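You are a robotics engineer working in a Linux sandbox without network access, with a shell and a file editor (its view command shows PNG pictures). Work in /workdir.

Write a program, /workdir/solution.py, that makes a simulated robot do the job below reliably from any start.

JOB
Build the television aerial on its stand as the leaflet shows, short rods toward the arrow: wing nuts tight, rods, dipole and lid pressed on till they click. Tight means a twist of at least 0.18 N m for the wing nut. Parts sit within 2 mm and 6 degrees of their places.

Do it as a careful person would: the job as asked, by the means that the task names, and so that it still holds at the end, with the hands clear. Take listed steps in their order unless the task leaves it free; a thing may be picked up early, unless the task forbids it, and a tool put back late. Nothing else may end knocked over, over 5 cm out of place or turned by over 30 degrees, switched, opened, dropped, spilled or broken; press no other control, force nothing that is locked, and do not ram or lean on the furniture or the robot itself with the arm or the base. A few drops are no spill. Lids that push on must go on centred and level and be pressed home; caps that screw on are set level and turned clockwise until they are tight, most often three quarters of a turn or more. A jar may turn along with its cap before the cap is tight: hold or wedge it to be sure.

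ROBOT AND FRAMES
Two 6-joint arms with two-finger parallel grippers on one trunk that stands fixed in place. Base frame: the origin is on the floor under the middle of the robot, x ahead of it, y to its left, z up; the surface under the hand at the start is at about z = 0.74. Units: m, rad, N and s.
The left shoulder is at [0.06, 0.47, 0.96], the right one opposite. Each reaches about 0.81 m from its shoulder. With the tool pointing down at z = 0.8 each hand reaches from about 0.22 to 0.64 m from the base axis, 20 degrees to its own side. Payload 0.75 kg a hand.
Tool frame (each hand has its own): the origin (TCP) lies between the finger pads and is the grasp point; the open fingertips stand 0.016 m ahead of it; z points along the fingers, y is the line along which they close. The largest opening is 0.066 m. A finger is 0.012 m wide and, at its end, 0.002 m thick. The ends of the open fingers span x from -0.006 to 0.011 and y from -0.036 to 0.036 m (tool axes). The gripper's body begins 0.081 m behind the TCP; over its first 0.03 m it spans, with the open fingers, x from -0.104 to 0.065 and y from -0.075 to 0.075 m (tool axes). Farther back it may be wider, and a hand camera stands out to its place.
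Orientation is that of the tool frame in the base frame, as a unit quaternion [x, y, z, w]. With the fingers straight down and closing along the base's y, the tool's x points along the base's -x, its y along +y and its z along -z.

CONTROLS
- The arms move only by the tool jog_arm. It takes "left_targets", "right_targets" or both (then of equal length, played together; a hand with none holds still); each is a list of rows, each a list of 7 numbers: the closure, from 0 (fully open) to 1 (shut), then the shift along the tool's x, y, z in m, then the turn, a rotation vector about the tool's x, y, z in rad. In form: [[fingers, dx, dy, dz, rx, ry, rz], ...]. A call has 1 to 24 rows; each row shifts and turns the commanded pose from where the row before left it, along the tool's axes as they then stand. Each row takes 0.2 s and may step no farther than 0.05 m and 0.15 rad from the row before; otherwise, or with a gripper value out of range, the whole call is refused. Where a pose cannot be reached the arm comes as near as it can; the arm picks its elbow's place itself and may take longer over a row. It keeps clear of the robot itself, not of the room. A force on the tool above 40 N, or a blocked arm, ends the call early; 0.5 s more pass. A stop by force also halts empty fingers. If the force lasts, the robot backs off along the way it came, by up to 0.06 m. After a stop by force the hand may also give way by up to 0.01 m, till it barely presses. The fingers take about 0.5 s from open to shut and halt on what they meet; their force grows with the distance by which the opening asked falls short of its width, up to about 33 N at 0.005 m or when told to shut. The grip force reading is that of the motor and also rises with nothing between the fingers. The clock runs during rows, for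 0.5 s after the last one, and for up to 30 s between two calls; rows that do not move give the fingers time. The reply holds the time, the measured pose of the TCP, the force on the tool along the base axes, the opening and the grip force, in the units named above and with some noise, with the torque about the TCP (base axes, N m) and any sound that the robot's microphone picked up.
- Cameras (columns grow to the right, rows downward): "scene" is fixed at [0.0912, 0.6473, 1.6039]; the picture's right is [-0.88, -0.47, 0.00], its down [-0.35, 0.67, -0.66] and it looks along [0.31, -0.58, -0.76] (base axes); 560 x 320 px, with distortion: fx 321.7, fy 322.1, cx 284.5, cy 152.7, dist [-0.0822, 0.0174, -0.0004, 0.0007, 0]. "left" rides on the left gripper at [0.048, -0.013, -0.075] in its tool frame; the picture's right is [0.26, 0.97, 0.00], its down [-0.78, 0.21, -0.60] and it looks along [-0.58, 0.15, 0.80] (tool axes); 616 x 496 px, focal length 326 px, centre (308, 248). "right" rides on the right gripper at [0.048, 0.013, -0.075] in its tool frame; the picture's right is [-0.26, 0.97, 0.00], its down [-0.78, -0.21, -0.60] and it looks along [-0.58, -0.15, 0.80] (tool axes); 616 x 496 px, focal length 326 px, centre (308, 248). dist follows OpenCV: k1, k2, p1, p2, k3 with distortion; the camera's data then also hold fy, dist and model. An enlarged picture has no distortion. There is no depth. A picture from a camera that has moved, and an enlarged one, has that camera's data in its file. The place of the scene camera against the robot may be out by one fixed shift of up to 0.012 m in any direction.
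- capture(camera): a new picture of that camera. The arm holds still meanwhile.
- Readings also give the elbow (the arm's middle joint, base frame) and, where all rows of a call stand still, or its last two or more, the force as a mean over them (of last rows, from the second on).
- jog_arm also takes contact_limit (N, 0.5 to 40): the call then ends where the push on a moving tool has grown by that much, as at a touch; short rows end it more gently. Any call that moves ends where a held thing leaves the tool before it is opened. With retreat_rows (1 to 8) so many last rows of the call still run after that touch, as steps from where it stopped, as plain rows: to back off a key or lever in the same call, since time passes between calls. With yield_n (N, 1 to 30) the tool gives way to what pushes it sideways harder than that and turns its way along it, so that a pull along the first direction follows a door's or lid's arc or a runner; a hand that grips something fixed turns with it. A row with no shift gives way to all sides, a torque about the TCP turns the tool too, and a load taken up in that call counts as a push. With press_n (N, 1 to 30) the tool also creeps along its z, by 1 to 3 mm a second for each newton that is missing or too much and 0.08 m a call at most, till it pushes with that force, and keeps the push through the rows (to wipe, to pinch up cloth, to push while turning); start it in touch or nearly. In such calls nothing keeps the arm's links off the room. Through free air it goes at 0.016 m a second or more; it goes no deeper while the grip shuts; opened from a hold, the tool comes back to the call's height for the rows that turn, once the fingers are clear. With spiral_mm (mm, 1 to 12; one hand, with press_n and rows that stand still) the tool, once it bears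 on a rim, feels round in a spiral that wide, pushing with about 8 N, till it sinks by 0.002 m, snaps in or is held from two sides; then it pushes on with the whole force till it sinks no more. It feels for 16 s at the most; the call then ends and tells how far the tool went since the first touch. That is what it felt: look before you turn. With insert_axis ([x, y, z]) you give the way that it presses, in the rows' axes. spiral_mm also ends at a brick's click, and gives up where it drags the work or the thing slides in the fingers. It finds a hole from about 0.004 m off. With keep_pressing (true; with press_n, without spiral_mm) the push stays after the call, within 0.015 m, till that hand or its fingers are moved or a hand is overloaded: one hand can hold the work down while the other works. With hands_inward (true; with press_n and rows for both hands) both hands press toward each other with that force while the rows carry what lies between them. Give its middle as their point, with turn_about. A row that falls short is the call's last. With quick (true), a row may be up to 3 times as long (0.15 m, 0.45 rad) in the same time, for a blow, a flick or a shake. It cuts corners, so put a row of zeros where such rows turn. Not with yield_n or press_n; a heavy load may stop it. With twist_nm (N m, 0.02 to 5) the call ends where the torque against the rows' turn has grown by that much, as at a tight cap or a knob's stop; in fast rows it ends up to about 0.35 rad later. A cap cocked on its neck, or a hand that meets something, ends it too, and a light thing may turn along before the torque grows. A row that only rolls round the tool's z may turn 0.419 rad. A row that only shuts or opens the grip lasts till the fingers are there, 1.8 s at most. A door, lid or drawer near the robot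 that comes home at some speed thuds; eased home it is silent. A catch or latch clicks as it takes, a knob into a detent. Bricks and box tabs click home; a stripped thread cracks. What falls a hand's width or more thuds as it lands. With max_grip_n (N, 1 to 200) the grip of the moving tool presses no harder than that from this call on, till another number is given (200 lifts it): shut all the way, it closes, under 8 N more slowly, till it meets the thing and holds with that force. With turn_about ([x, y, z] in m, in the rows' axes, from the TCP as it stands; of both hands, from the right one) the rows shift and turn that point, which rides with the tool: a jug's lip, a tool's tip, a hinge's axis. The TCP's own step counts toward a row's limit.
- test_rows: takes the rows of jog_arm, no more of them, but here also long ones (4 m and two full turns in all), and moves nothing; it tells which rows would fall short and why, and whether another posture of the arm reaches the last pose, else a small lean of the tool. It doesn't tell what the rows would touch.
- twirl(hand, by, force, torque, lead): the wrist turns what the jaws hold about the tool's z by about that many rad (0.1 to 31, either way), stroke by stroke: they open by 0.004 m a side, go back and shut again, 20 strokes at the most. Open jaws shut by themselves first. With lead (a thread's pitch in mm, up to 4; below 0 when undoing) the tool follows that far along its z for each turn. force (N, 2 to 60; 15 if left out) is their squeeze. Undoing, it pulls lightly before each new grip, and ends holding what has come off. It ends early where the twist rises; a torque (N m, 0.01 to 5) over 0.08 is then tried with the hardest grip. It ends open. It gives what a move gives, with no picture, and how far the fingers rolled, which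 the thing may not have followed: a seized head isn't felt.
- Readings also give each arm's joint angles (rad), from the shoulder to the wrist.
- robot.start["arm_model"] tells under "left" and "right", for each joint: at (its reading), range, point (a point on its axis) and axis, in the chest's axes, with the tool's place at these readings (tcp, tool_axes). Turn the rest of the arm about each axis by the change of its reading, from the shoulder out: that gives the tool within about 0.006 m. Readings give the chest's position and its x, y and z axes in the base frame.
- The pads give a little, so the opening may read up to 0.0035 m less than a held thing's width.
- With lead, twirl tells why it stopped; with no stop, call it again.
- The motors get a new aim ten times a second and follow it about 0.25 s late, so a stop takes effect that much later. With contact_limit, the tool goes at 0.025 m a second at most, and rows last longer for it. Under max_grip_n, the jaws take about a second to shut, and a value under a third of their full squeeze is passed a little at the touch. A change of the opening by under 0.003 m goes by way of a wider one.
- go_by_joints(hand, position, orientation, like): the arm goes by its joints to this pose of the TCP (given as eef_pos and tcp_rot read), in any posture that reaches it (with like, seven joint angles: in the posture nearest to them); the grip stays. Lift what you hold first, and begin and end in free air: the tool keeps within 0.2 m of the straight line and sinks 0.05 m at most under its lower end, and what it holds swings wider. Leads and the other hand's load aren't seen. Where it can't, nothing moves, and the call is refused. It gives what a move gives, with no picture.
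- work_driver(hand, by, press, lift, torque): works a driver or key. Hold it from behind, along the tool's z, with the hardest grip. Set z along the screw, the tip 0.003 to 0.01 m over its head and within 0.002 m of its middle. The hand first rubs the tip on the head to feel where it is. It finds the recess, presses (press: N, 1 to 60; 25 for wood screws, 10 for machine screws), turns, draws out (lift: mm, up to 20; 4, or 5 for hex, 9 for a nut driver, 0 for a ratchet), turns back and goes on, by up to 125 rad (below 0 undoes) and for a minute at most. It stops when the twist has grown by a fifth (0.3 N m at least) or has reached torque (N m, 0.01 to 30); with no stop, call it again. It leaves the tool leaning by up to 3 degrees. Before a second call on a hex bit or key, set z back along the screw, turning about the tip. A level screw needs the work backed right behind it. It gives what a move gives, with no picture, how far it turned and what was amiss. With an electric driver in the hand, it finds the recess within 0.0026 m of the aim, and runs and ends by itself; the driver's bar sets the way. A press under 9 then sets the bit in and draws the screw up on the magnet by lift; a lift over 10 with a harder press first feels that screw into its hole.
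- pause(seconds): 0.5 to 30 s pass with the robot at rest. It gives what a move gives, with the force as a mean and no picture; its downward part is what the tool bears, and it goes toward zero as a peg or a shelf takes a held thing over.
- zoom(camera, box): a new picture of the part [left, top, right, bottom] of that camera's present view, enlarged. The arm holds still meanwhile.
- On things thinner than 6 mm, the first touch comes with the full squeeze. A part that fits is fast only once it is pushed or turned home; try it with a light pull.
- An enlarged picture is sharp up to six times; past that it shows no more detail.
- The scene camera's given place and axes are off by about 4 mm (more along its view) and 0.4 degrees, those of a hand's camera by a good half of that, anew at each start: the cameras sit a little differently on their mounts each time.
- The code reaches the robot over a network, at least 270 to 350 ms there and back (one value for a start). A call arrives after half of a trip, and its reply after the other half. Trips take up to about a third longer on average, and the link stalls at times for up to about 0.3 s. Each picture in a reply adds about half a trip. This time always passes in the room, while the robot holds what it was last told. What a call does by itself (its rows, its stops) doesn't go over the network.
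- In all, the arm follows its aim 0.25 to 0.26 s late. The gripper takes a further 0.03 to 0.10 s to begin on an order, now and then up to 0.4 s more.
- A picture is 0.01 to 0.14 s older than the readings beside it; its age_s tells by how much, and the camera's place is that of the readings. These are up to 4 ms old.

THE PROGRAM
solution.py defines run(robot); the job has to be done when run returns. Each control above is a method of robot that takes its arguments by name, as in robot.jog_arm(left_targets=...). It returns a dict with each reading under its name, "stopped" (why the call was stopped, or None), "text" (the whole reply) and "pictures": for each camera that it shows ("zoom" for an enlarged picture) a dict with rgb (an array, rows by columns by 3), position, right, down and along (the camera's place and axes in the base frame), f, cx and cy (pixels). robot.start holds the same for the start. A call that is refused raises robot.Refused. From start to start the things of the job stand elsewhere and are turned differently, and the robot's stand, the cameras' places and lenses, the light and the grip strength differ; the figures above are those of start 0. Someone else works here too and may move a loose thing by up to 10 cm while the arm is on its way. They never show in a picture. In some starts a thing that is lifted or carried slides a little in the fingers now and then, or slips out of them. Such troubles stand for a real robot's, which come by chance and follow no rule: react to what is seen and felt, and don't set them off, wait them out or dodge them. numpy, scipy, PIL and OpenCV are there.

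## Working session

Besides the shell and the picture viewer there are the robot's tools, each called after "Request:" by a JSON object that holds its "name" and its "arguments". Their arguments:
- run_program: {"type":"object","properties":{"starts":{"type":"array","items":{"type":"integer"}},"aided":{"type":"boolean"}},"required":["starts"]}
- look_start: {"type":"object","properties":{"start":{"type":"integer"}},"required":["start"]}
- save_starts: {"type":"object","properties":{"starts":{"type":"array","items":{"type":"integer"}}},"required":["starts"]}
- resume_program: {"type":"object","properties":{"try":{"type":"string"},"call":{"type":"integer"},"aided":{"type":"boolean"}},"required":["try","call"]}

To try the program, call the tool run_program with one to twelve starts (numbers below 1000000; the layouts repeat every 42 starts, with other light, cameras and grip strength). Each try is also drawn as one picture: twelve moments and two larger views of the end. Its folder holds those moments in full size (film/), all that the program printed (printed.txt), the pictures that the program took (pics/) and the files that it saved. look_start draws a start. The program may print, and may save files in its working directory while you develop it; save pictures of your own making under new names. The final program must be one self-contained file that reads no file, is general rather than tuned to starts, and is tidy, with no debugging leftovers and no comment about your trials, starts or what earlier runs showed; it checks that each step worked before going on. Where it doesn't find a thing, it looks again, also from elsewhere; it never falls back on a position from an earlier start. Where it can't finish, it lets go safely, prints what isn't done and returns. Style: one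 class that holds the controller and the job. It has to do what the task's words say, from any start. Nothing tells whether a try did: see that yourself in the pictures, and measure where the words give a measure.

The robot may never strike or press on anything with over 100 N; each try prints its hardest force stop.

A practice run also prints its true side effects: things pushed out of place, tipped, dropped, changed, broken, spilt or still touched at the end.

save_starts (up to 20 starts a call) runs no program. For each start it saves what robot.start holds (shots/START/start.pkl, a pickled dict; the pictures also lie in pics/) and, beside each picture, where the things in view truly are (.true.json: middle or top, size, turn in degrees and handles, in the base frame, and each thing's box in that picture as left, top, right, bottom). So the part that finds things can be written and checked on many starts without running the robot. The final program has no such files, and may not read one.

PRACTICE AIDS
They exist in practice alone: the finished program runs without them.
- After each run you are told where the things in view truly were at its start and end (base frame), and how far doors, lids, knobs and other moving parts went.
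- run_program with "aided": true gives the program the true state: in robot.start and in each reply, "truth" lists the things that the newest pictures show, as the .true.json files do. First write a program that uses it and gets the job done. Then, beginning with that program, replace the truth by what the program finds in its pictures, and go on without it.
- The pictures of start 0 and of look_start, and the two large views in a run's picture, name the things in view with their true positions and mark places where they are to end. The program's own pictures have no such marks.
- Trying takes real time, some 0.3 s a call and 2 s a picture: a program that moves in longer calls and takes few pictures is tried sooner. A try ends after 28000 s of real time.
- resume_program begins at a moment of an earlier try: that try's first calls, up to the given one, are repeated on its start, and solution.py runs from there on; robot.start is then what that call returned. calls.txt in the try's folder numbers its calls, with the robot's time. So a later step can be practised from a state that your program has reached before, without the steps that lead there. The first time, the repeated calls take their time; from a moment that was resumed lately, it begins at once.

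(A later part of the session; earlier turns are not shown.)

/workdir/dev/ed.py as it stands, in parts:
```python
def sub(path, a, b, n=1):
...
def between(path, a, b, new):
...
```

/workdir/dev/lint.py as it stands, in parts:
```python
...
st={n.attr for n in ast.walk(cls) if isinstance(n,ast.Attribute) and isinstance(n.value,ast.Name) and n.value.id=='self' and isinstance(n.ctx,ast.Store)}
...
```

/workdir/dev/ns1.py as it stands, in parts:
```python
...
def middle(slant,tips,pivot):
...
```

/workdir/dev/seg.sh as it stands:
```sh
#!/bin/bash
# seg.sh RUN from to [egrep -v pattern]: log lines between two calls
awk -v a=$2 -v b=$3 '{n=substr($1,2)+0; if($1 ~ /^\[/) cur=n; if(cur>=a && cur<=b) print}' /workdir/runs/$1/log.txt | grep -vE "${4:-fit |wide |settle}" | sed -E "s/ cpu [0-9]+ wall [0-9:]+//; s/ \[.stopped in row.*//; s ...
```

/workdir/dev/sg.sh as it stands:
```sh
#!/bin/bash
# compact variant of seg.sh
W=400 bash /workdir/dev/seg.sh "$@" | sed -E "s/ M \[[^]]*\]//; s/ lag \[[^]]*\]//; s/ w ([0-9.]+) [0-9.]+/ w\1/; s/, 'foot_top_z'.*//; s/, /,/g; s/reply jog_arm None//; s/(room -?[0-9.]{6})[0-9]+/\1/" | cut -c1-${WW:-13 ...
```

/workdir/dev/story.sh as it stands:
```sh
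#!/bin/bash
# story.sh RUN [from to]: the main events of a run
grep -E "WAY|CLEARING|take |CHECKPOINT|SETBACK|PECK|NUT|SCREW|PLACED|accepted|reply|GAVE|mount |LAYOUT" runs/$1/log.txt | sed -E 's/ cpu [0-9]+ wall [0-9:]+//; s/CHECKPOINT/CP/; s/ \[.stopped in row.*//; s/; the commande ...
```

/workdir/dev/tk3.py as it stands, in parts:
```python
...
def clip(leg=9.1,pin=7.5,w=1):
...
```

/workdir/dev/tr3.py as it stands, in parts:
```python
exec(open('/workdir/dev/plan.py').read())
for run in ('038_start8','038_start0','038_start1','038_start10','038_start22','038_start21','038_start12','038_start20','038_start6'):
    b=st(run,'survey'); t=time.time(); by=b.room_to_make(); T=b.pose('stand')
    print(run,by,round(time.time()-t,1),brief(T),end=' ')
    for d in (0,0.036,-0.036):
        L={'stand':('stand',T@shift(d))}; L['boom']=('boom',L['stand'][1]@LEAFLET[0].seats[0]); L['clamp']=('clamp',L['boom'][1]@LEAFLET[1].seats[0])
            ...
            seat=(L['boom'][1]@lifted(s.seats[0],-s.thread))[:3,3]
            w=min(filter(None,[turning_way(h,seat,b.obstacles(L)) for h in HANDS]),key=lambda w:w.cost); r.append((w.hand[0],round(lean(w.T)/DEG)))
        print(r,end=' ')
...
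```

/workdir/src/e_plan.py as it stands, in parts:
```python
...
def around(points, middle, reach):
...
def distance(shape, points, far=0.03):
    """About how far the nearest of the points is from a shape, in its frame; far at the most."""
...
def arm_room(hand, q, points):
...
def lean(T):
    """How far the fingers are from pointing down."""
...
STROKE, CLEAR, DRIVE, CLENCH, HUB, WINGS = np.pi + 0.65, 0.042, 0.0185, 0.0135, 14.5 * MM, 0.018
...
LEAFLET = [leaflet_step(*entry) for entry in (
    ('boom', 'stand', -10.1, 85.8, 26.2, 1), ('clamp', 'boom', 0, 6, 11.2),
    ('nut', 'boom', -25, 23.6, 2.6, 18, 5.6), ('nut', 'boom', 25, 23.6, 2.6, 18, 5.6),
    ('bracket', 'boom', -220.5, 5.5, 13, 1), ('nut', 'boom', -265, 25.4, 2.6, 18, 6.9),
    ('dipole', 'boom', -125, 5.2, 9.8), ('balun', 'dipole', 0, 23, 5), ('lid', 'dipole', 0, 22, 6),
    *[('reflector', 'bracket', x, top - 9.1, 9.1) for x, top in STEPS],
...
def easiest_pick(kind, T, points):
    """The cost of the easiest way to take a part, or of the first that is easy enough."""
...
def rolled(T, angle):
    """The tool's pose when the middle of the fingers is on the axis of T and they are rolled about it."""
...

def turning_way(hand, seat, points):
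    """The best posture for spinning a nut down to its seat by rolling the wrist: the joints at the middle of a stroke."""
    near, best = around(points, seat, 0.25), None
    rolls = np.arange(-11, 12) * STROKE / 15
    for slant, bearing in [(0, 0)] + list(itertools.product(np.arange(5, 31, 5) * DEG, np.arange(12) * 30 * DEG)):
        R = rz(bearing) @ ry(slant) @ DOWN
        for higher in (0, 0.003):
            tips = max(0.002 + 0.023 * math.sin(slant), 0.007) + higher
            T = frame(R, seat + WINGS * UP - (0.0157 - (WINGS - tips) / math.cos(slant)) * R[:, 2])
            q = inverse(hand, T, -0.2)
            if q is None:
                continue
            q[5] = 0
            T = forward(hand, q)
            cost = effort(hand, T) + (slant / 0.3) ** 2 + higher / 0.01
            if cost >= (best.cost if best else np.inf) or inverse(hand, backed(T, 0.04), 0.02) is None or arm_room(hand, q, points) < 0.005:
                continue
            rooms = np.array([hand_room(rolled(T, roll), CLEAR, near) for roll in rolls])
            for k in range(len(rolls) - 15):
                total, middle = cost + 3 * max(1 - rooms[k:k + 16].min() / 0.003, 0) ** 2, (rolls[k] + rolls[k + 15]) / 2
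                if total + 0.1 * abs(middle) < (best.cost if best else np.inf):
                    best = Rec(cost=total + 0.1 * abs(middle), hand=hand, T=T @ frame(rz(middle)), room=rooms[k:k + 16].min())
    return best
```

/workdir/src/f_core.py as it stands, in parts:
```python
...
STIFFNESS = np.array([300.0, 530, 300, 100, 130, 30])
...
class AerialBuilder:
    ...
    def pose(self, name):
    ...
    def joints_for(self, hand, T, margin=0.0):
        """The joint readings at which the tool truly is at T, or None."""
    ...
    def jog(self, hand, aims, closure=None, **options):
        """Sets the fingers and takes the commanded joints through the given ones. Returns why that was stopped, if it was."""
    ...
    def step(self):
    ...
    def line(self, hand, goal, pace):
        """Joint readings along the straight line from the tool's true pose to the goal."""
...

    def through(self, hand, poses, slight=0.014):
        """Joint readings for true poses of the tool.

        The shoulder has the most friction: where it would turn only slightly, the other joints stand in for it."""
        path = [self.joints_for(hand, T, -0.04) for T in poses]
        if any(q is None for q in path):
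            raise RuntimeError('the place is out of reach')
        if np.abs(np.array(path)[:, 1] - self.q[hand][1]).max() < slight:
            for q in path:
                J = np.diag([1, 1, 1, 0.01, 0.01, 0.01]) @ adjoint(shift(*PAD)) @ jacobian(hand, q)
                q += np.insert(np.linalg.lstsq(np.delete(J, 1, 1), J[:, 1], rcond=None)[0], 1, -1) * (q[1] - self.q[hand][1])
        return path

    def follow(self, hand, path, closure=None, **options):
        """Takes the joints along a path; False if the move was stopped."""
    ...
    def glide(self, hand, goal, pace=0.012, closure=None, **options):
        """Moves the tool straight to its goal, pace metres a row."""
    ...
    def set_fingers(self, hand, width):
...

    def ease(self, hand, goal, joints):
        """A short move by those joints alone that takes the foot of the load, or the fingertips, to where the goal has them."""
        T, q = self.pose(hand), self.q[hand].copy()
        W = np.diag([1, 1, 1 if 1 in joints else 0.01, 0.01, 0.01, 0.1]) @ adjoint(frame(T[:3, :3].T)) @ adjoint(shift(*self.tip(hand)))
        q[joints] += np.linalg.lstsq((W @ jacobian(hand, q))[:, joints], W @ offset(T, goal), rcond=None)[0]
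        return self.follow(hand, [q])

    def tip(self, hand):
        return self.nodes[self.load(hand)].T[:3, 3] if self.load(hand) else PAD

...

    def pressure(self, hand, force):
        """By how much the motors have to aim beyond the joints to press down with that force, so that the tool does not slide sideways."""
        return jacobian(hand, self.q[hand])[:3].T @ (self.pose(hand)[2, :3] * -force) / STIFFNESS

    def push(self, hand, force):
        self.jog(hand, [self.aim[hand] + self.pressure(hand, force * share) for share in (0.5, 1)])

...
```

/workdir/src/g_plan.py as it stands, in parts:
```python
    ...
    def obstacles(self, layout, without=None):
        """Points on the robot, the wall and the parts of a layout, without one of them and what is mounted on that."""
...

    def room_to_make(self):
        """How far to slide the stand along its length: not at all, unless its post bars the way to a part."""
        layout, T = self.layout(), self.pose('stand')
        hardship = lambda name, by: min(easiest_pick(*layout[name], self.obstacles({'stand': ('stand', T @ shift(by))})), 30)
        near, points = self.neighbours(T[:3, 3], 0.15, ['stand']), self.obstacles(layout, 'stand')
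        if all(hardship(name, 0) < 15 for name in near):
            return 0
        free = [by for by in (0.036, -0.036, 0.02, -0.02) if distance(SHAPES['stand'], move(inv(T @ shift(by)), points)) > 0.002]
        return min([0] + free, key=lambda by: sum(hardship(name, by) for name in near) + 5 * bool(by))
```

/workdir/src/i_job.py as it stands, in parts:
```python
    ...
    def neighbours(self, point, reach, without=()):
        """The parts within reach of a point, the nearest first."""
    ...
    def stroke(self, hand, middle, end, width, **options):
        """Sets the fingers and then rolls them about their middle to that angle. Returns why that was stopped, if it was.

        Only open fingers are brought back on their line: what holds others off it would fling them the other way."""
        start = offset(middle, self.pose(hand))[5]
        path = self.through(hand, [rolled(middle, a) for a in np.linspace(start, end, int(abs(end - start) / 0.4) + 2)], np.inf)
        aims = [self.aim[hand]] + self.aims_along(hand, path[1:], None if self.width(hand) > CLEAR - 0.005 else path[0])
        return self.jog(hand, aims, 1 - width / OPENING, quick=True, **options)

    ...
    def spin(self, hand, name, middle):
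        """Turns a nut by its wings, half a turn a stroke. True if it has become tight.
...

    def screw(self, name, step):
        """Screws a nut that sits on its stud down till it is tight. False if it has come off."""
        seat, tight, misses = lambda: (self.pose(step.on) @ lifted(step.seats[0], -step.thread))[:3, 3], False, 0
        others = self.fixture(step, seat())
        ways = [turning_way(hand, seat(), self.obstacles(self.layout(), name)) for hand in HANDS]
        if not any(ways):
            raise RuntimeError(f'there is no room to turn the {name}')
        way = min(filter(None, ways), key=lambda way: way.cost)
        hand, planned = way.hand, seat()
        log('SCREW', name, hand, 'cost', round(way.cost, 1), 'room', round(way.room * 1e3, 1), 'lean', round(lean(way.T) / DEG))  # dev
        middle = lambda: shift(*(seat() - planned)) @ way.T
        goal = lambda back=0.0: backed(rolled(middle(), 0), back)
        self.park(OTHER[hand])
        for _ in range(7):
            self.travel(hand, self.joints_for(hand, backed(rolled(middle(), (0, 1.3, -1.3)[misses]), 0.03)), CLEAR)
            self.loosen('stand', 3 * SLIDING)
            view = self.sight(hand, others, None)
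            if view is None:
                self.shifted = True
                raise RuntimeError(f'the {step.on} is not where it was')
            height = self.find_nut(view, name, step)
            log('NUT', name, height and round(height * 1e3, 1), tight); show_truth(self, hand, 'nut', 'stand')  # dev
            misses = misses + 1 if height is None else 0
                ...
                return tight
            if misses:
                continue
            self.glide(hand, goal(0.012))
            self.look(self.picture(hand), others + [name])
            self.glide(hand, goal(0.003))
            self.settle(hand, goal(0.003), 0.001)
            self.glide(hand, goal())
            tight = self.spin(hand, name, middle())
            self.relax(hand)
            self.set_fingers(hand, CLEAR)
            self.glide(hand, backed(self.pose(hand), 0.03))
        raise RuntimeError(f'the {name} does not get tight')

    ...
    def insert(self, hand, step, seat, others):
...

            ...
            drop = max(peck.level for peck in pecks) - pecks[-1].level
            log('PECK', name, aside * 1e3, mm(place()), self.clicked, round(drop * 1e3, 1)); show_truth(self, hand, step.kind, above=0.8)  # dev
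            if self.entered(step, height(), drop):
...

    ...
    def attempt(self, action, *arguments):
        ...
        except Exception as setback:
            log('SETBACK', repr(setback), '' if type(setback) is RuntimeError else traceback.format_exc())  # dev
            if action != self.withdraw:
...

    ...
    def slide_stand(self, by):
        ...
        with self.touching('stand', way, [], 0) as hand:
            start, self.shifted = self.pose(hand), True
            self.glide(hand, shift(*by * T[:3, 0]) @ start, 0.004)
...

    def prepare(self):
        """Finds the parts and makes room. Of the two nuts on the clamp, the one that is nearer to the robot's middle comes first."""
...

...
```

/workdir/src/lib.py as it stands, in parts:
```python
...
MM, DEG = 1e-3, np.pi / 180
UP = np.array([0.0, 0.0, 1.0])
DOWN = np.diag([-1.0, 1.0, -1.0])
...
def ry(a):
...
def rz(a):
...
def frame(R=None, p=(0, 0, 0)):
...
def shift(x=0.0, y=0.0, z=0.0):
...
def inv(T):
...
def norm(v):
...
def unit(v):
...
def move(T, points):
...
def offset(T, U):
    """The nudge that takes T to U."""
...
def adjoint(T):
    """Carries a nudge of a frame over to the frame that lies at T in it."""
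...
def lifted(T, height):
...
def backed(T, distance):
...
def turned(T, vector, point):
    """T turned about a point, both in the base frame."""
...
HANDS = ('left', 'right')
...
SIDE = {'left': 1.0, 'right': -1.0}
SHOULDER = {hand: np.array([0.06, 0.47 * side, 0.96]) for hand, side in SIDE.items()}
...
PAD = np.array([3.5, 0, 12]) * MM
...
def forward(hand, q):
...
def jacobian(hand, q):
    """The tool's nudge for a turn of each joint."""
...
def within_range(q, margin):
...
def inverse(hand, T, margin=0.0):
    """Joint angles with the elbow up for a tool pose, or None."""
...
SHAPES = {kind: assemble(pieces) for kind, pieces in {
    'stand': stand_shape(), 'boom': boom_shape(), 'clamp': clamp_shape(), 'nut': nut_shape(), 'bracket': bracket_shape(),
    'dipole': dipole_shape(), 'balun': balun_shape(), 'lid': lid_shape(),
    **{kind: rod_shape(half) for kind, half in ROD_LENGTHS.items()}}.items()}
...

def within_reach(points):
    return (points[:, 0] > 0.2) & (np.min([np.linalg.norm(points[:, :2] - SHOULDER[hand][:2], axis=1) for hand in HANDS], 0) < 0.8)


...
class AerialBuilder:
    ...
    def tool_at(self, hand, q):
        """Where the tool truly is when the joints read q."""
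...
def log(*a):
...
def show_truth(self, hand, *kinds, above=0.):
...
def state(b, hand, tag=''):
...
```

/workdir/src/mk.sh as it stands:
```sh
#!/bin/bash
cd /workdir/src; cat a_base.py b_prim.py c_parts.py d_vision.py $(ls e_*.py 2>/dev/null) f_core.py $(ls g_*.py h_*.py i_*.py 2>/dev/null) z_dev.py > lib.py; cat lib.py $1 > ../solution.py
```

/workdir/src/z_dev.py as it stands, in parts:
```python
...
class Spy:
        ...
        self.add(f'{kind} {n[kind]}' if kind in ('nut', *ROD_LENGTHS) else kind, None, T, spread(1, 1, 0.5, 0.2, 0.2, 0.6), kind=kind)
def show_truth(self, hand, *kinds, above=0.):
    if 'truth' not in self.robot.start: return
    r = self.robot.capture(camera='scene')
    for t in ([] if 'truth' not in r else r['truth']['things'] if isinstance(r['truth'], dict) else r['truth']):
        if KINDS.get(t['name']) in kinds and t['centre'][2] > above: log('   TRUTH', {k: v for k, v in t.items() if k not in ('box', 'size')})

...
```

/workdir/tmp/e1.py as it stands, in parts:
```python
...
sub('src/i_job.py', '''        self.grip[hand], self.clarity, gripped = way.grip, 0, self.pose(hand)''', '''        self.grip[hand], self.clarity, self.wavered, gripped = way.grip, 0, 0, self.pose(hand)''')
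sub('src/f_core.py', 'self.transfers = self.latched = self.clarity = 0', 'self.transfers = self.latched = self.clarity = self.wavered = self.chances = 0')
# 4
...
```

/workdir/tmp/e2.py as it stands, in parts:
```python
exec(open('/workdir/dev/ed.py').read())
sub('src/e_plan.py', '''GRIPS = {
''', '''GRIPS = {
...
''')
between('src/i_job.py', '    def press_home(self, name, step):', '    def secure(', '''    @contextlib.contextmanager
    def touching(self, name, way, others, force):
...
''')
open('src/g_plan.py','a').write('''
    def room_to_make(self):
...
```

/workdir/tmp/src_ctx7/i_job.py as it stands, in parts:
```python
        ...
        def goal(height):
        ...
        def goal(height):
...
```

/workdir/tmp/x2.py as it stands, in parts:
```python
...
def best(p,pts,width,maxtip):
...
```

```bash
cd /workdir && cat > tmp/e3.py <<'EOF'
exec(open('/workdir/dev/ed.py').read())
between('src/f_core.py', '    def ease(self, hand, goal, joints):', '    def tip(', '''    def eased(self, hand, q, goal, joints):
        """The readings q, changed a little in those joints alone to take the foot of the load, or the fingertips, to where the goal has them."""
        T, q = self.tool_at(hand, q), q.copy()
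        W = np.diag([1, 1, 1 if min(joints) < 3 else 0.01, 0.01, 0.01, 0.1]) @ adjoint(frame(T[:3, :3].T)) @ adjoint(shift(*self.tip(hand)))
        q[joints] += np.linalg.lstsq((W @ jacobian(hand, q))[:, joints], W @ offset(T, goal), rcond=None)[0]
        return q

    def ease(self, hand, goal, joints):
        return self.follow(hand, [self.eased(hand, self.q[hand], goal, joints)])

''')
between('src/f_core.py', '    def pressure(self, hand, force):', '    def push(', '''    def pressure(self, hand, force, way=-UP):
        """By how much the motors have to aim beyond the joints to press that way with that force, so that the tool does not slide sideways."""
        return jacobian(hand, self.q[hand])[:3].T @ (force * way @ self.pose(hand)[:3, :3]) / STIFFNESS

''')
sub('src/f_core.py', 'def through(self, hand, poses, slight=0.014):', 'def through(self, hand, poses):')
sub('src/f_core.py', '.max() < slight:', '.max() < 0.014:')
sub('src/i_job.py', '''        path = self.through(hand, [rolled(middle, a) for a in np.linspace(start, end, int(abs(end - start) / 0.4) + 2)], np.inf)
''', '''        path = [self.eased(hand, self.q[hand] - np.eye(6)[5] * SIDE[hand] * (angle - start), rolled(middle, angle), [0, 2, 3, 4, 5])
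                for angle in np.linspace(start, end, int(abs(end - start) / 0.4) + 2)]
''')
sub('src/i_job.py', '''    def screw(self, name, step):''', '''    def within_reach(self, hand, T, pivot):
        """The pose T, leant about a pivot toward the shoulder as far as need be to reach it."""
        poses = [turned(T, k * DEG * unit(np.cross(UP, SHOULDER[hand] - pivot)), pivot) for k in range(12)]
        return next((U for U in poses if all(self.joints_for(hand, backed(rolled(U, 0), back), 0.05) is not None for back in (0, 0.03))), T)

    def screw(self, name, step):''')
sub('src/i_job.py', '''        middle = lambda: shift(*(seat() - planned)) @ way.T
''', '''        middle = lambda: self.within_reach(hand, shift(*(seat() - planned)) @ way.T, seat() + WINGS * UP)
''')
sub('src/i_job.py', '''backed(rolled(middle(), (0, 1.3, -1.3)[misses]), 0.03)), CLEAR)''', '''goal(0.03) @ frame(rz((0, 1.3, -1.3)[misses]))), CLEAR)''')
sub('src/i_job.py', '''            self.set_fingers(hand, CLEAR)
            self.glide(hand, backed(self.pose(hand), 0.03))''', '''            self.set_fingers(hand, CLEAR)
            self.ease(hand, backed(self.pose(hand), 0.025), [0, 1, 3, 4, 5])''')
sub('src/i_job.py', '''            tight = self.spin(''', '''            log('   middle', round(lean(middle()) / DEG), self.q[hand].round(2))  # dev
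            tight = self.spin(''')
between('src/e_plan.py', 'def turning_way(', '            rooms = np.array', '''def turning_way(hand, seat, points):
    """The best posture for spinning a nut down to its seat by rolling the wrist. The arm is stretched before the hand leans far."""
    near, best, (x, y, _) = around(points, seat, 0.25), None, SHOULDER[hand] - seat
    rolls = np.arange(-11, 12) * STROKE / 15
    for slant, bearing in [(0, 0)] + list(itertools.product((5, 10, 12, 14, 16, 18, 20, 25, 30), range(0, 360, 30))):
        slant, R = slant * DEG, rz(math.atan2(y, x) + bearing * DEG) @ ry(slant * DEG) @ DOWN
        for higher in (0, 0.003):
            tips = max(0.002 + 0.023 * math.sin(slant), 0.007) + higher
            q = inverse(hand, frame(R, seat + WINGS * UP - (0.0157 - (WINGS - tips) / math.cos(slant)) * R[:, 2]), -0.2)
            if q is None or not within_range(q * [1, 1, 1, 1, 1, 0], 0.07):
                continue
            T = forward(hand, q * [1, 1, 1, 1, 1, 0])
            cost = (slant / 0.2) ** 2 + 6 * max(0.8 - q[2], 0) ** 2 + higher / 0.01
            if cost >= (best.cost if best else np.inf) or arm_room(hand, q, points) < 0.005:
                continue
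''')
between('src/i_job.py', '            start, self.shifted = self.pose(hand), True', '    def prepare(', '''            start, self.shifted = self.pose(hand)[:3, 3], True
            for force in range(14, 35, 4):
                rest = (start + by * T[:3, 0] - self.pose(hand)[:3, 3]) * [1, 1, 0]
                if np.sign(by) * rest @ T[:3, 0] > 0.003:
                    ahead = self.lead[hand][0] + self.pressure(hand, force, unit(rest))
                    self.jog(hand, [q + ahead for q in self.line(hand, shift(*rest) @ self.pose(hand), 0.004)])
                    state(self, hand, f'slid {force} {(self.pose(hand)[:3, 3] - start) * 1e3}'); show_truth(self, hand, 'stand')  # dev
            self.nodes['stand'].T = shift(*(self.pose(hand)[:3, 3] - start)[:2]) @ self.pose('stand')

''')
between('src/g_plan.py', '    def room_to_make(self):', None, '''    def room_to_make(self):
        """How far to slide the stand along its length: not at all, unless its post bars the way to a part or a stud is far from both arms."""
        layout, T = self.layout(), self.pose('stand')
        near, points = self.neighbours(T[:3, 3], 0.15, ['stand']), self.obstacles(layout, 'stand')

        def hardship(by):
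            studs = move(T @ shift(by) @ LEAFLET[0].seats[0], np.array([step.seats[0][:3, 3] for step in LEAFLET[2:4]]))
            far = max(min(norm((stud - SHOULDER[hand])[:2]) for hand in HANDS) for stud in studs)
            picks = [easiest_pick(*layout[name], self.obstacles({'stand': ('stand', T @ shift(by))})) for name in near]
            return max(far - 0.63, 0) / 0.002 + sum(np.clip(pick - 12, 0, 20) for pick in picks) + 4 * bool(by)

        free = [by for by in SLIDES if distance(SHAPES['stand'], move(inv(T @ shift(by)), points)) > 0.002]
        log('   hardship', [(by, round(hardship(by), 1)) for by in [0] + free] if 'tr' in sys.argv[0] else '')  # dev
        return min([0] + free, key=hardship) if hardship(0) > 4 else 0
''')
sub('src/f_core.py', 'PECKS = ', 'SLIDES = [sign * by * MM for by in (16, 26, 36, 44) for sign in (1, -1)]\nPECKS = ')
sub('src/i_job.py', 'within_reach', 'leant', 2)
EOF
python3 tmp/e3.py; ./src/mk.sh t12.py; sed -i 's/for d in (0,0.036,-0.036)/for d in {0,by}/; s/r.append((w.hand\[0\],round(lean(w.T)\/DEG)))/r.append((w.hand[0],round(lean(w.T)\/DEG),round(lean(b.leant(w.hand,w.T,seat+WINGS*UP))\/DEG),round(w.room*1e3,1),round(float(inverse(w.hand,w.T)[2]),2)))/' dev/tr3.py; cd tmp && cat >> ../dev/tr3.py <<'EOF'
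EOF
sed -i "s/'038_start8','038_start0','038_start1','038_start10','038_start22'/'038_start8','040_start8','040_start0','038_start1','040_start10','040_start22'/; s/^for run/log=lambda *a:print(*[str(x).replace('np.float64','') for x in a])\nfor run/" ../dev/tr3.py; python3 ../dev/tr3.py
```

```text
   hardship [(0, (20.0)), (0.016, (24.0)), (-0.016, (4.0)), (0.026000000000000002, (26.3)), (-0.026000000000000002, (4.0)), (0.036000000000000004, (29.8)), (-0.036000000000000004, (4.0)), (0.044, (32.7)), (-0.044, (4.0))]
038_start8 -0.016 28.5 [514.1  67.8 747.2] yaw -89.7 up [0.1 0. ] [('l', 5, 5, np.float64(4.5), 0.81), ('l', 10, 10, np.float64(3.0), 0.55)] [('l', 0, 0, np.float64(6.1), 0.72), ('l', 5, 6, np.float64(3.9), 0.5)] 
left 0.3146511771015009 16.014965445374862 0.040600000000000004
   hardship [(0, (20.0)), (0.016, (24.0)), (-0.016, (24.0)), (0.026000000000000002, (24.0)), (-0.026000000000000002, (24.0)), (0.036000000000000004, (26.9)), (-0.036000000000000004, (24.0)), (0.044, (9.8)), (-0.044, (24.0))]
040_start8 0.044 26.5 [512.3  75.2 747.5] yaw -89.3 up [ 0.1 -0.1] [('l', 0, 0, np.float64(6.0), 0.67), ('l', 10, 10, np.float64(3.0), 0.64)] [('l', 5, 7, np.float64(4.5), 0.48), ('l', 16, 16, np.float64(3.5), 0.59)] 
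left 0.9456390814964653 23.854249950979945 0.040600000000000004
   hardship [(0, (7.6)), (0.016, (11.0)), (-0.016, (6.0)), (0.026000000000000002, (7.4)), (-0.026000000000000002, (8.1)), (0.036000000000000004, (4.0)), (-0.036000000000000004, (11.7)), (0.044, (4.0)), (-0.044, (13.7))]
040_start0 0.036000000000000004 18.6 [508.6 -27.4 747.1] yaw -90.9 up [ 0.3 -0.2] [('l', 16, 17, np.float64(4.8), 0.52), ('r', 10, 10, np.float64(2.8), 0.58)] [('r', 12, 12, np.float64(4.1), 0.54), ('r', 5, 5, np.float64(4.5), 0.68)] 
right 0.8815414287419203 32.227771952847284 0.040600000000000004
   hardship [(0, (10.7)), (0.016, (8.9)), (-0.016, (9.2)), (0.026000000000000002, (6.4)), (-0.026000000000000002, (5.7)), (0.036000000000000004, (9.9)), (0.044, (12.8))]
038_start1 -0.026000000000000002 9.5 [511.5  14.8 747.8] yaw -90.3 up [-0.1 -0.1] [('l', 10, 10, np.float64(2.7), 0.63), ('r', 18, 19, np.float64(4.9), 0.54)] [('l', 5, 6, np.float64(4.5), 0.61), ('l', 14, 14, np.float64(3.7), 0.6)] 
left 0.8634999245307216 31.862914145033773 0.040600000000000004
   hardship [(0, (8.5)), (0.016, (10.2)), (-0.016, (6.7)), (-0.026000000000000002, (4.0)), (-0.036000000000000004, (4.0)), (-0.044, (4.0))]
040_start10 -0.026000000000000002 12.1 [509.7  19.9 748.3] yaw -89.8 up [-0.1 -0.1] [('l', 10, 10, np.float64(2.8), 0.7), ('l', 16, 18, np.float64(3.6), 0.48)] [('l', 5, 5, np.float64(4.5), 0.69), ('l', 12, 13, np.float64(4.1), 0.55)] 
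left 0.5967742962699 23.88663904059526 0.040600000000000004
   hardship [(0, (14.7)), (0.016, (37.6)), (-0.016, (43.9)), (0.026000000000000002, (41.1)), (-0.026000000000000002, (40.4)), (0.036000000000000004, (43.5)), (-0.036000000000000004, (36.9)), (0.044, (40.8)), (-0.044, (34.1))]
040_start22 0 12.5 [538.7  -0.9 748.2] yaw -89.7 up [-0.5  0.2] [('l', 16, 17, np.float64(5.0), 0.5), ('r', 20, 22, np.float64(4.9), 0.53)] 
   hardship [(0, (0.0)), (0.016, (4.0)), (-0.016, (4.0)), (0.026000000000000002, (4.0)), (0.036000000000000004, (4.0)), (0.044, (4.0))]
038_start21 0 0.0 [510.5 118.7 746.9] yaw -89.9 up [-0.2 -0.1] [('l', 0, 0, np.float64(6.1), 0.96), ('l', 0, 1, np.float64(6.0), 0.63)] 
   hardship [(0, (0.0)), (0.016, (4.0)), (-0.016, (4.0)), (0.026000000000000002, (4.0)), (0.036000000000000004, (4.0)), (0.044, (4.0))]
038_start12 0 0.2 [443.5  40.7 747.3] yaw 92.8 up [ 0.  -0.1] [('l', 5, 6, np.float64(4.0), 0.55), ('l', 0, 0, np.float64(6.1), 0.83)] 
   hardship [(0, (0.0)), (0.016, (4.0)), (-0.016, (4.0)), (0.026000000000000002, (4.0)), (-0.026000000000000002, (4.0)), (0.036000000000000004, (4.0)), (-0.036000000000000004, (4.0)), (0.044, (4.0)), (-0.044, (4.0))]
038_start20 0 4.4 [457.7  96.3 747.3] yaw -89.6 up [-0.3 -0. ] [('l', 0, 0, np.float64(6.0), 1.18), ('l', 0, 0, np.float64(6.0), 0.91)] 
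   hardship [(0, (0.0)), (0.016, (4.0)), (-0.016, (4.0)), (-0.026000000000000002, (4.0)), (-0.036000000000000004, (4.0)), (-0.044, (4.0))]
038_start6 0 3.8 [501.9  73.5 748.3] yaw -90.7 up [-0.7 -0.3] [('l', 0, 0, np.float64(5.9), 0.76), ('l', 5, 7, np.float64(3.9), 0.55)] 
```

```bash
cd /workdir && cat > tmp/e4.py <<'EOF'
exec(open('/workdir/dev/ed.py').read())
sub('src/e_plan.py','cost = (slant / 0.2) ** 2 + 6 * max(0.8 - q[2], 0) ** 2','cost = (slant / 0.19) ** 3 + 9 * max(0.85 - q[2], 0) ** 2')
sub('src/g_plan.py','sum(np.clip(pick - 12, 0, 20) for pick in picks) + 4 * bool(by)','sum(np.clip(pick - 8, 0, 24) for pick in picks) + 5 * bool(by)')
sub('src/g_plan.py','hardship(0) > 4','hardship(0) > 5')
sub('src/g_plan.py','''        log('   hardship', [(by, round(hardship(by), 1)) for by in [0] + free] if 'tr' in sys.argv[0] else '')  # dev
''','')
sub('src/z_dev.py','''def show_truth(self, hand, *kinds, above=0.):
    if 'truth' not in self.robot.start: return
    r = self.robot.capture(camera='scene')
''','''def show_truth(self, hand, *kinds, above=0., fresh=False):
    if 'truth' not in self.robot.start: return
    r = self.robot.capture(camera='scene') if fresh else {'truth': Spy.truth}
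''')
sub('src/i_job.py','''round(drop * 1e3, 1)); show_truth(self, hand, step.kind, above=0.8)''','''round(drop * 1e3, 1)); len(pecks) % 3 or show_truth(self, hand, step.kind, above=0.8, fresh=True)''')
sub('src/i_job.py','''show_truth(self, hand, 'stand')''','''show_truth(self, hand, 'stand', fresh=True)''')
sub('src/i_job.py','''else traceback.format_exc())  # dev''','''else traceback.format_exc()); show_truth(self, None, 'stand', self.step().kind, fresh=True)  # dev''')
EOF
python3 tmp/e4.py; sed -i 's/^LIMIT, UPTO, PATIENCE = .*/LIMIT, UPTO, PATIENCE = 3500, 99, 4/' src/t12.py; ./src/mk.sh t12.py; cat > dev/tr5.py <<'EOF'
exec(open('/workdir/dev/plan.py').read())
for run,tag in (('040_start10','set nut'),('040_start22','set nut')):
  b=st(run,tag); step=b.step(); name=b.placed.name
  seat=(b.pose(step.on) @ lifted(step.seats[0], -step.thread))[:3, 3]
  for hand in HANDS:
    t=time.time(); w=turning_way(hand,seat,b.obstacles(b.layout(),name))
    if not w: continue
    m=b.leant(hand,w.T,seat+WINGS*UP); b.q[hand]=b.joints_for(hand,rolled(m,-1.9),-0.1); print(hand,round(lean(w.T)/DEG),round(lean(m)/DEG),b.q[hand],round(time.time()-t,2))
    if b.q[hand] is None: continue
    b.aim[hand]=b.q[hand].copy()
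    b.jog=lambda hand,aims,*a,**k:aims
    b.aims_along=lambda hand,path,s:path
    aims=b.stroke(hand,m,1.9,0.02)
    for q in aims[::3]:
        T=b.tool_at(hand,q); a=offset(m,T)[5]; print('  ',round(a,2),q.round(3),(move(T,PAD)-move(rolled(m,a),PAD))*1e3)
EOF
cd tmp; python3 ../dev/tr5.py; cd ..; python3 dev/lint.py | tail -3
```

```text
left 18 18 [0.78 1.01 0.56 0.05 1.26 2.01] 0.01
   -1.9 [0.78 1.01 0.56 0.05 1.26 2.01] [-0.  0. -0.]
   -0.76 [0.78 1.01 0.56 0.05 1.24 0.87] [-0.04 -0.01  0.02]
   0.38 [ 0.79  1.01  0.56  0.05  1.24 -0.27] [-0.06 -0.03  0.17]
   1.52 [ 0.79  1.01  0.56  0.05  1.25 -1.4 ] [-0.02 -0.03  0.25]
right 20 20 [ 0.85  0.95  0.68 -0.08  1.14 -1.97] 0.01
   -1.9 [ 0.85  0.95  0.68 -0.08  1.14 -1.97] [ 0.   -0.01 -0.  ]
   -0.76 [ 0.84  0.95  0.68 -0.07  1.12 -0.83] [ 0.18 -0.14  0.17]
   0.38 [ 0.83  0.95  0.68 -0.06  1.11  0.29] [ 0.18 -0.19  0.67]
   1.52 [ 0.83  0.95  0.68 -0.06  1.13  1.43] [-0.08 -0.02  0.91]
left 25 25 [ 0.83  1.    0.61 -0.03  1.1   2.05] 0.01
   -1.9 [ 0.83  1.    0.61 -0.04  1.1   2.05] [-0.01  0.01 -0.03]
   -0.76 [ 0.82  1.    0.61 -0.03  1.08  0.9 ] [0.06 0.06 0.13]
   0.38 [ 0.83  1.    0.61 -0.03  1.07 -0.23] [0.05 0.05 0.06]
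   1.52 [ 0.84  1.    0.61 -0.04  1.08 -1.36] [ 0.02 -0.01 -0.15]
right 18 19 [ 0.76  1.02  0.55 -0.01  1.3  -1.97] 0.01
   -1.9 [ 0.76  1.02  0.55 -0.01  1.3  -1.97] [ 0. -0. -0.]
   -0.76 [ 0.76  1.02  0.55 -0.01  1.29 -0.83] [ 0.12 -0.17  0.02]
   0.38 [0.76 1.02 0.55 0.   1.28 0.31] [ 0.14 -0.41 -0.02]
   1.52 [0.75 1.02 0.55 0.   1.3  1.44] [-0.   -0.42 -0.09]
unused globals ['from_truth', 'json', 'sys']
double []
unknown attrs {'checkpoint', 'dump_views', 'trace_fit'} clash set() unused {'__init__', 'end', 'build'}
```

```bash
cd /workdir; grep -h SETBACK runs/038_start*/log.txt runs/040_start*/log.txt | sed 's/^\[[0-9]*\] SETBACK //; s/ [0-9]//' | sort | uniq -c | sort -rn; bash dev/story.sh 040_start10 0 293 | cut -c1-150 | head -60
```

```text
     23 RuntimeError('the nut does not get tight') 
     12 RuntimeError('the hand was stopped on its way') 
      7 RuntimeError('no free way for the hand') 
      6 RuntimeError('there is no way to take the nut') 
      6 RuntimeError('there is no way to take the balun') 
      5 RuntimeError('the place for the reflector is out of reach') 
      4 RuntimeError('no reflector is to be found') 
      4 RuntimeError('no balun is to be found') 
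      3 RuntimeError('the reflector has turned in the fingers') 
      2 RuntimeError('the place is out of reach') 
      2 RuntimeError('the nut does not go on') 
      2 RuntimeError('the fingers have missed the nut') 
      2 RuntimeError('the bracket is not where it was') 
      2 RuntimeError('no nut is to be found') 
      1 RuntimeError('the yellow sits badly in the fingers') 
      1 RuntimeError('the yellow is not to be seen from close by') 
      1 RuntimeError('the reflector has shifted in the fingers') 
      1 RuntimeError('the red does not go on') 
      1 RuntimeError('the nut has not stayed on its seat') 
      1 RuntimeError('the lid has turned in the fingers') 
      1 RuntimeError('the lid has not stayed on its seat') 
      1 RuntimeError('the green sits badly in the fingers') 
      1 RuntimeError('the green has turned in the fingers') 
      1 RuntimeError('the green does not go on') 
      1 RuntimeError('the fingers have missed the reflector') 
      1 RuntimeError('the fingers have missed the lid') 
      1 RuntimeError('the fingers have missed the green') 
      1 RuntimeError('the fingers have missed the dipole') 
      1 RuntimeError('the fingers have missed the balun') 
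      1 RuntimeError('the dipole sits badly in the fingers') 
      1 RuntimeError('the clamp has turned in the fingers') 
      1 RuntimeError('the boom sits badly in the fingers') 
      1 RuntimeError('the boom is not where it was') 
      1 RuntimeError('the balun has not stayed on its seat') 
[29] accepted lid 2.03 [ 467.9 -198.4  746.7] yaw 4.5 up [-0.7  0.5] 4 low 746
[29] accepted dipole 1.17 [ 397.6 -124.9  745.5] yaw -179.9 up [ 0.7 -0.5] 5 low 745
[29] accepted stand 0.96 [503.9  18.1 747.5] yaw -90.2 up [0.6 0. ] 3 low 747
[29] accepted red 1 1.53 [ 382.5 -307.2  747.6] yaw -87.0 up [ 6.4 -2.4] 4 low 746
[29] accepted red 2 1.75 [ 469.9 -391.9  744.5] yaw -89.7 up [-2.4  1.7] 5 low 744
[29] accepted yellow 1 1.31 [ 386.7 -355.8  747.7] yaw -89.5 up [2.4 2.1] 3 low 747
[29] accepted yellow 2 1.28 [ 618.1 -138.3  736.2] yaw -9.7 up [-1.2  0.9] 3 low 736
[29] accepted clamp 1.55 [581.8  89.5 748.3] yaw -88.6 up [-1.2 -1. ] 3 low 747
[29] accepted green 1 1.14 [ 308.9 -450.6  740.2] yaw -21.5 up [-5.2 -0.3] 3 low 739
[29] accepted green 2 0.73 [ 525.3 -473.8  729.4] yaw -80.3 up [ 2.6 -5.2] 3 low 728
[29] accepted balun 1.87 [ 566.1 -295.1  748.4] yaw -154.6 up [-1.7  0.3] 5 low 746
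[29] accepted reflector 1 0.4 [491.8 445.4 745. ] yaw -89.8 up [0.9 4.3] 3 low 744
[29] accepted reflector 2 0.8 [491.3 398.1 742. ] yaw -89.6 up [ 1.2 -0.1] 3 low 742
[29] accepted reflector 3 0.78 [492.  350.4 743.6] yaw 90.0 up [1.  0.6] 3 low 743
[29] accepted bracket 0.71 [402.3 236.1 748.5] yaw -89.7 up [ 0.3 -0.4] 2 low 748
[29] accepted boom 1.11 [331.2  28.7 748. ] yaw -89.8 up [ 8.6 -0.3] 4 low 745
[29] accepted nut 1 0.4 [613.7 193.  747.2] yaw 88.0 up [-7.5 -0. ] 2 low 746
[33] accepted green 2 1.97 [ 529.4 -472.5  749. ] yaw -81.1 up [-1.   3.2] 5 low 749
[48] accepted nut 2 0.65 [295.4 160.8 742. ] yaw 178.8 up [-37.6  -0.4] 1 low 737
[48] accepted nut 3 0.59 [286.9  64.  744. ] yaw -98.1 up [-57.1   5. ] 2 low 737
[48] LAYOUT [] 
[48] CP survey t 144.5
[48] WAY boom left 3.6 direct (0, 0)
[48] CLEARING yellow 2 right (0, 0)
[53] take yellow 2 right change [ 0.3 -2.  10.2  0.   1.3 -1. ] opening 0.024 lean 30 False
[68] WAY boom left 3.6 direct (0, 0)
[68] CLEARING clamp left (0, 0)
[73] take clamp left change [-0.8 -0.7  0.3 -0.  -0.6 -0. ] opening 0.036 lean 32 False
[90] WAY boom left 3.6 direct (0, 0)
[93] take boom left change [-2.7  4.3  0.8  2.1  0.1  0.1] opening 0.029 lean 24 False
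[100] mount boom left cost 2.4 ['stand']
[107] CP hover boom t 275.1
[113] PECK boom [0. 0.] [ 2.   1.1 26.6  0.1 -0.8 -0.1] False 0.0
[130] PECK boom [0. 0.] [ 0.  -0.5 -0.  -1.2  2.   0.2] False 26.9
[135] CP set boom t 308.1
[136] PLACED boom True [ 0.8  0.5  0.6 -1.4 -0.3  0. ] False 0
[137] CP done boom t 308.1
[137] WAY clamp left 2.5 direct (0, 0)
[140] take clamp left change [ 0.7 -0.2  2.4 -0.1  0.1  0.3] opening 0.036 lean 32 False
[149] mount clamp left cost 0.9 ['boom', 'stand']
[154] CP hover clamp t 340.8
[162] PECK clamp [0. 0.] [ 0.6  0.2 11.1  0.5 -1.  -0.1] False 0.0
[178] PECK clamp [0. 0.] [ 3.3  2.1 11.8  0.5  1.2  0.2] False 0.0
[192] PECK clamp [ 0.  -1.2] [-0.5 -0.5 10.  -1.1 -1.4  0.2] False 0.9
[200] PECK clamp [0.  1.2] [-0.2  0.3 10.8 -0.6  1.4 -0.4] False 0.3
[212] PECK clamp [-1.2  0. ] [-0.1  0.2 10.2 -0.9 -0.7 -0. ] False 0.7
[226] PECK clamp [1.2 0. ] [ 3.6  2.  10.9  0.4 -0.5 -0.1] False 0.2
[243] PECK clamp [-1.2 -1.2] [-1.1 -1.  -0.8 -1.3  0.5 -0.4] False 11.9
[248] CP set clamp t 447.1
[249] PLACED clamp True [-0.7  0.2  0.6 -0.5  0.4 -0. ] False 0
[250] CP done clamp t 447.1
[250] WAY nut 2 left 1.3 direct (0, 0)
[253] take nut 2 left change [-0.5  1.   1.   0.5 -0.5 -0.7] opening 0.029 lean 9 False
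[260] mount nut 2 left cost 1.0 ['boom', 'stand', 'clamp']
[266] CP hover nut 2 t 477.8
[275] PECK nut 2 [-0.34 -4.99] [ 1.9 -5.   1.7  0.4 -0.9 -0.3] False 0.0
[288] PECK nut 2 [0. 0.] [-0.7 -1.4 -0.8 -0.2 -0.4 -0.7] False 2.8
[293] CP set nut 2 t 509.8
[293] SCREW nut 2 left cost 3.5 room 3.5 lean 25
    self.note_reply(hand, self.robot.jog_arm(**{hand + '_targets': rows}, **options))
```

```bash
cd /workdir && grep -E "stopped on its way|no way to take the nut|no nut is|no reflector is|place is out of" runs/038_start*/log.txt | cut -c1-110; WW=170 bash dev/sg.sh 040_start10 162 180 "fit|wide|travel" | sed 's/  */ /g'
```

```text
runs/038_start0/log.txt:[912] SETBACK RuntimeError('the hand was stopped on its way') 
runs/038_start0/log.txt:[937] SETBACK RuntimeError('the hand was stopped on its way') 
runs/038_start0/log.txt:[1457] SETBACK RuntimeError('the place is out of reach') 
runs/038_start10/log.txt:[655] SETBACK RuntimeError('the hand was stopped on its way') 
runs/038_start10/log.txt:[794] SETBACK RuntimeError('there is no way to take the nut 3') 
runs/038_start10/log.txt:[1034] SETBACK RuntimeError('there is no way to take the nut 3') 
runs/038_start10/log.txt:[1144] SETBACK RuntimeError('no nut is to be found') 
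runs/038_start10/log.txt:[1252] SETBACK RuntimeError('no nut is to be found') 
runs/038_start12/log.txt:[839] SETBACK RuntimeError('the hand was stopped on its way') 
runs/038_start15/log.txt:[636] SETBACK RuntimeError('the hand was stopped on its way') 
runs/038_start15/log.txt:[640] SETBACK RuntimeError('the hand was stopped on its way') 
runs/038_start15/log.txt:[644] SETBACK RuntimeError('the hand was stopped on its way') 
runs/038_start15/log.txt:[953] SETBACK RuntimeError('no reflector is to be found') 
runs/038_start15/log.txt:[1085] SETBACK RuntimeError('no reflector is to be found') 
runs/038_start15/log.txt:[1268] SETBACK RuntimeError('no reflector is to be found') 
runs/038_start15/log.txt:[1396] SETBACK RuntimeError('no reflector is to be found') 
runs/038_start20/log.txt:[96] SETBACK RuntimeError('the hand was stopped on its way') 
runs/038_start21/log.txt:[1191] SETBACK RuntimeError('the place is out of reach') 
runs/038_start22/log.txt:[1498] SETBACK RuntimeError('the hand was stopped on its way') 
runs/038_start22/log.txt:[1545] SETBACK RuntimeError('the hand was stopped on its way') 
runs/038_start22/log.txt:[1549] SETBACK RuntimeError('the hand was stopped on its way') 
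runs/038_start22/log.txt:[1555] SETBACK RuntimeError('there is no way to take the nut 3') 
runs/038_start22/log.txt:[1573] SETBACK RuntimeError('there is no way to take the nut 1') 
runs/038_start22/log.txt:[1590] SETBACK RuntimeError('there is no way to take the nut 1') 
runs/038_start22/log.txt:[1603] SETBACK RuntimeError('there is no way to take the nut 1') 
runs/038_start6/log.txt:[123] SETBACK RuntimeError('the hand was stopped on its way') 
[162] lower [0.6 0.2 11.1 0.5 -1. -0.1] F [-11.0,8.8,8.1] w0.0217 tool [511.4 37.6 865.5]
[162] PECK clamp [0. 0.] [0.6 0.2 11.1 0.5 -1. -0.1] False 0.0
[163] TRUTH {'boom clamp',[0.512,0.023,0.856],-90.0,3
[164] relaxed F [-0.1,1.8,5.2] w0.0217 tool [511.5 37.5 865.5]
[167] in hand 3 deeper 1.7
[167] settle [-2.5 0.9 -6.1] [-0.8 1.6 -0.3]
[168] settle [-0.7 0.7 -5.8] [-0.6 1.6 -0.4]
[169] settle [1. -1.1 -4.4] [-0.2 2.2 -0.1]
[170] settle [0.5 0.4 -5.6] [-0.3 1.7 -0.3]
[172] lower [-0.2 -0.8 18.9 0.4 2.1 -0.1] F [-6.4,3.9,-0.1] w0.0217 tool [510.6 37.6 873.4]
[173] lower [0.1 -0.2 13.5 0.2 2.2 -0.1] F [-6.9,4.7,-0.2] w0.0217 tool [511.3 37.2 868.]
[174] lower [1. 0.8 13.4 0.5 2. -0.2] F [-1.0,0.7,0.9] w0.0217 tool [512.2 36.4 867.9]
[175] lower [2.3 2.1 12. 0.7 1.6 0.1] F [0.1,-1.3,2.0] w0.0217 tool [513.4 35.2 866.4]
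[176] lower [2.8 2. 12. 0.7 1.5 0.] F [0.9,-0.4,3.6] w0.0217 tool [513.3 34.8 866.3]
[177] lower [3.2 2.1 12.1 0.6 1.3 0.1] F [-5.5,5.7,6.6] w0.0217 tool [513.5 34.5 866.4]
[178] lower [3.3 2.1 11.8 0.5 1.2 0.2] F [-5.4,4.8,8.5] w0.0217 tool [513.5 34.4 866.2]
[178] PECK clamp [0. 0.] [3.3 2.1 11.8 0.5 1.2 0.2] False 0.0
[179] TRUTH {'boom clamp',[0.514,0.019,0.856],-90.0,2
[180] relaxed F [3.0,-2.2,-0.8] w0.0217 tool [513.5 34.1 866.2]
```

```bash
cd /workdir && for x in "0 912" "0 937" "10 655" "12 839" "20 96" "22 1498" "6 123"; do set -- $x; echo "== $x"; awk -v a=$(($2-4)) -v b=$2 '{n=substr($1,2)+0} n>=a && n<=b' runs/038_start$1/log.txt | grep -vE " fit | wide |TRUTH" | tail -5 | cut -c1-200; awk -v a=$(($2-1)) -v b=$2 '$1>=a && $1<=b' runs/038_start$1/trace.txt | cut -c1-210; done
```

```text
== 0 912
[911] mount nut 2 right cost 1.2 ['boom', 'stand', 'clamp']
[911]    vantages [(0.28, [0.0, 0.0, 0.0]), (0.47, [23.0, 19.0, 0.0]), (0.48, [-3.0, -42.0, 0.0]), (0.48, [-19.0, 23.0, 0.0])] plain 0.28
[911] travel right 18 spare 0.0 4 [-3. 17.]
[912]    reply jog_arm stopped in row 11 (right hand): the arm was blocked; the commanded pose is now the measured one ['stopped in row 11 (right hand): the arm was blocked; the commanded pose is now 
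[912] SETBACK RuntimeError('the hand was stopped on its way') 
911 capture {'camera': 'right'} None None None None None None
912 jog_arm {'right_targets': 20, 'quick': True} 1846.3 [0.5061, -0.027, 0.877] [0.733, 0.716, 0.0, 1.204, 0.251, 0.681, -0.288] [-10.2, -9.0, -1.9] [-0.1, -0.35, -0.24] 0.0027
== 0 937
[934] travel left 66 spare 0.0 10 [ 5. 23.]
[937]    reply jog_arm stopped in row 5 (left hand): the held thing left the tool; the commanded pose is now the measured one ['stopped in row 5 (left hand): the held thing left the tool; the commande
[937] SETBACK RuntimeError('the hand was stopped on its way') 
[937] travel left 16 spare 0.0 0 [30. 30.]
936 jog_arm {'left_targets': 24, 'quick': True} 1913.6 [0.3474, 0.1532, 0.9154] [1.169, 0.173, 0.0, 2.246, -1.581, 0.782, 2.295] [-2.1, 3.9, 0.6] [0.0, -0.04, 0.11] 0.0302
937 jog_arm {'left_targets': 19, 'quick': True} 1915.4 [0.3184, 0.1046, 0.9171] [1.262, 0.206, 0.0, 2.225, -1.726, 0.752, 2.381] [1.2, -3.9, -1.2] [-0.02, 0.1, -0.05] 0.0
== 10 655
[654]    vantages [(0.96, [-30.0, 30.0, 0.0]), (1.05, [-30.0, 30.0, 25.0]), (1.89, [30.0, -0.0, 0.0]), (2.08, [30.0, -30.0, 25.0])] plain 3.0
[654] travel left 19 spare 0.0 3 [14. 13.]
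[655]    reply jog_arm stopped in row 10 (left hand): the held thing left the tool; the commanded pose is now the measured one ['stopped in row 10 (left hand): the held thing left the tool; the comman
[655] SETBACK RuntimeError('the hand was stopped on its way') 
[655] travel left 7 spare 0.0 0 [30. 30.]
654 capture {'camera': 'left'} None None None None None None
655 jog_arm {'left_targets': 19, 'quick': True} 1253.6 [0.4269, 0.2505, 0.8761] [0.463, 0.335, 0.0, 1.763, 0.199, 0.991, 1.962] [2.9, -1.0, 1.9] [0.04, 0.06, -0.03] 0.0
== 12 839
[837] travel right 8 spare 0.0 0 [26. 30.]
[839]    RESYNC right [ 0.01 -0.02  0.1  -0.01 -0.05 -0.  ]
[839] SETBACK RuntimeError('the hand was stopped on its way') 
[839] WAY red 2 right 3.4 direct (0, 0)
[839] travel right 53 spare -0.5 25 [30.  3.]
838 jog_arm {'right_targets': 8, 'quick': True} 1882.1 [0.275, -0.0474, 0.9586] [1.169, 0.764, 0.0, 0.791, -0.18, 1.986, -0.703] [-0.1, -1.2, -2.4] [0.16, 0.0, 0.03] 0.066
839 pause {'seconds': 1} 1883.9
== 20 96
[95] mount boom left cost 0.0 ['stand']
[95] travel left 32 spare -0.4 25 [ 6. 12.]
[96]    reply jog_arm stopped in row 12 (left hand): the held thing left the tool; the commanded pose is now the measured one ['stopped in row 12 (left hand): the held thing left the tool; the command
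[96] SETBACK RuntimeError('the hand was stopped on its way') 
[96] travel left 11 spare 0.0 0 [30. 30.]
95 capture {'camera': 'left'} None None None None None None
96 jog_arm {'left_targets': 24, 'quick': True} 327.2 [0.2829, 0.0959, 0.9019] [1.042, 0.347, 0.0, 1.635, -0.019, 1.145, 2.56] [1.0, -1.0, 0.5] [0.09, 0.04, 0.01] 0.0
== 22 1498
[1496] GAVE UP nut
[1496] travel right 33 spare 0.0 0 [29. 30.]
[1498]    RESYNC right [ 0.    0.07 -0.11 -0.    0.04 -0.05]
[1498] SETBACK RuntimeError('the hand was stopped on its way') 
[1498] travel right 10 spare 0.0 0 [30. 30.]
1497 jog_arm {'right_targets': 24, 'quick': True} 2840.4 [0.502, -0.4198, 1.0961] [0.138, 0.157, 0.0, 1.267, -0.056, 1.504, 0.466] [6.5, 0.8, 3.5] [0.04, -0.13, -0.02] 0.0419
1498 pause {'seconds': 1} 2842.2
== 6 123
[123]    RESYNC left [-0.04  0.01 -0.06  0.    0.08 -0.03]
[123] SETBACK RuntimeError('the hand was stopped on its way') 
[123] mount clamp left cost 0.3 ['boom', 'stand']
[123]    vantages [(0.41, [-30.0, 0.0, 0.0]), (0.45, [30.0, 30.0, 0.0]), (0.45, [30.0, -0.0, 0.0]), (0.49, [0.0, 30.0, 0.0])] plain 0.56
[123] travel left 7 spare 0.0 2 [13. 16.]
122 jog_arm {'left_targets': 18, 'quick': True} 311.6 [0.479, 0.0859, 0.8837] [0.668, 0.749, 0.0, 1.031, 0.222, 1.239, 2.171] [1.4, -1.4, 1.3] [0.09, 0.04, -0.01] 0.0219
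123 pause {'seconds': 1} 313.4
```

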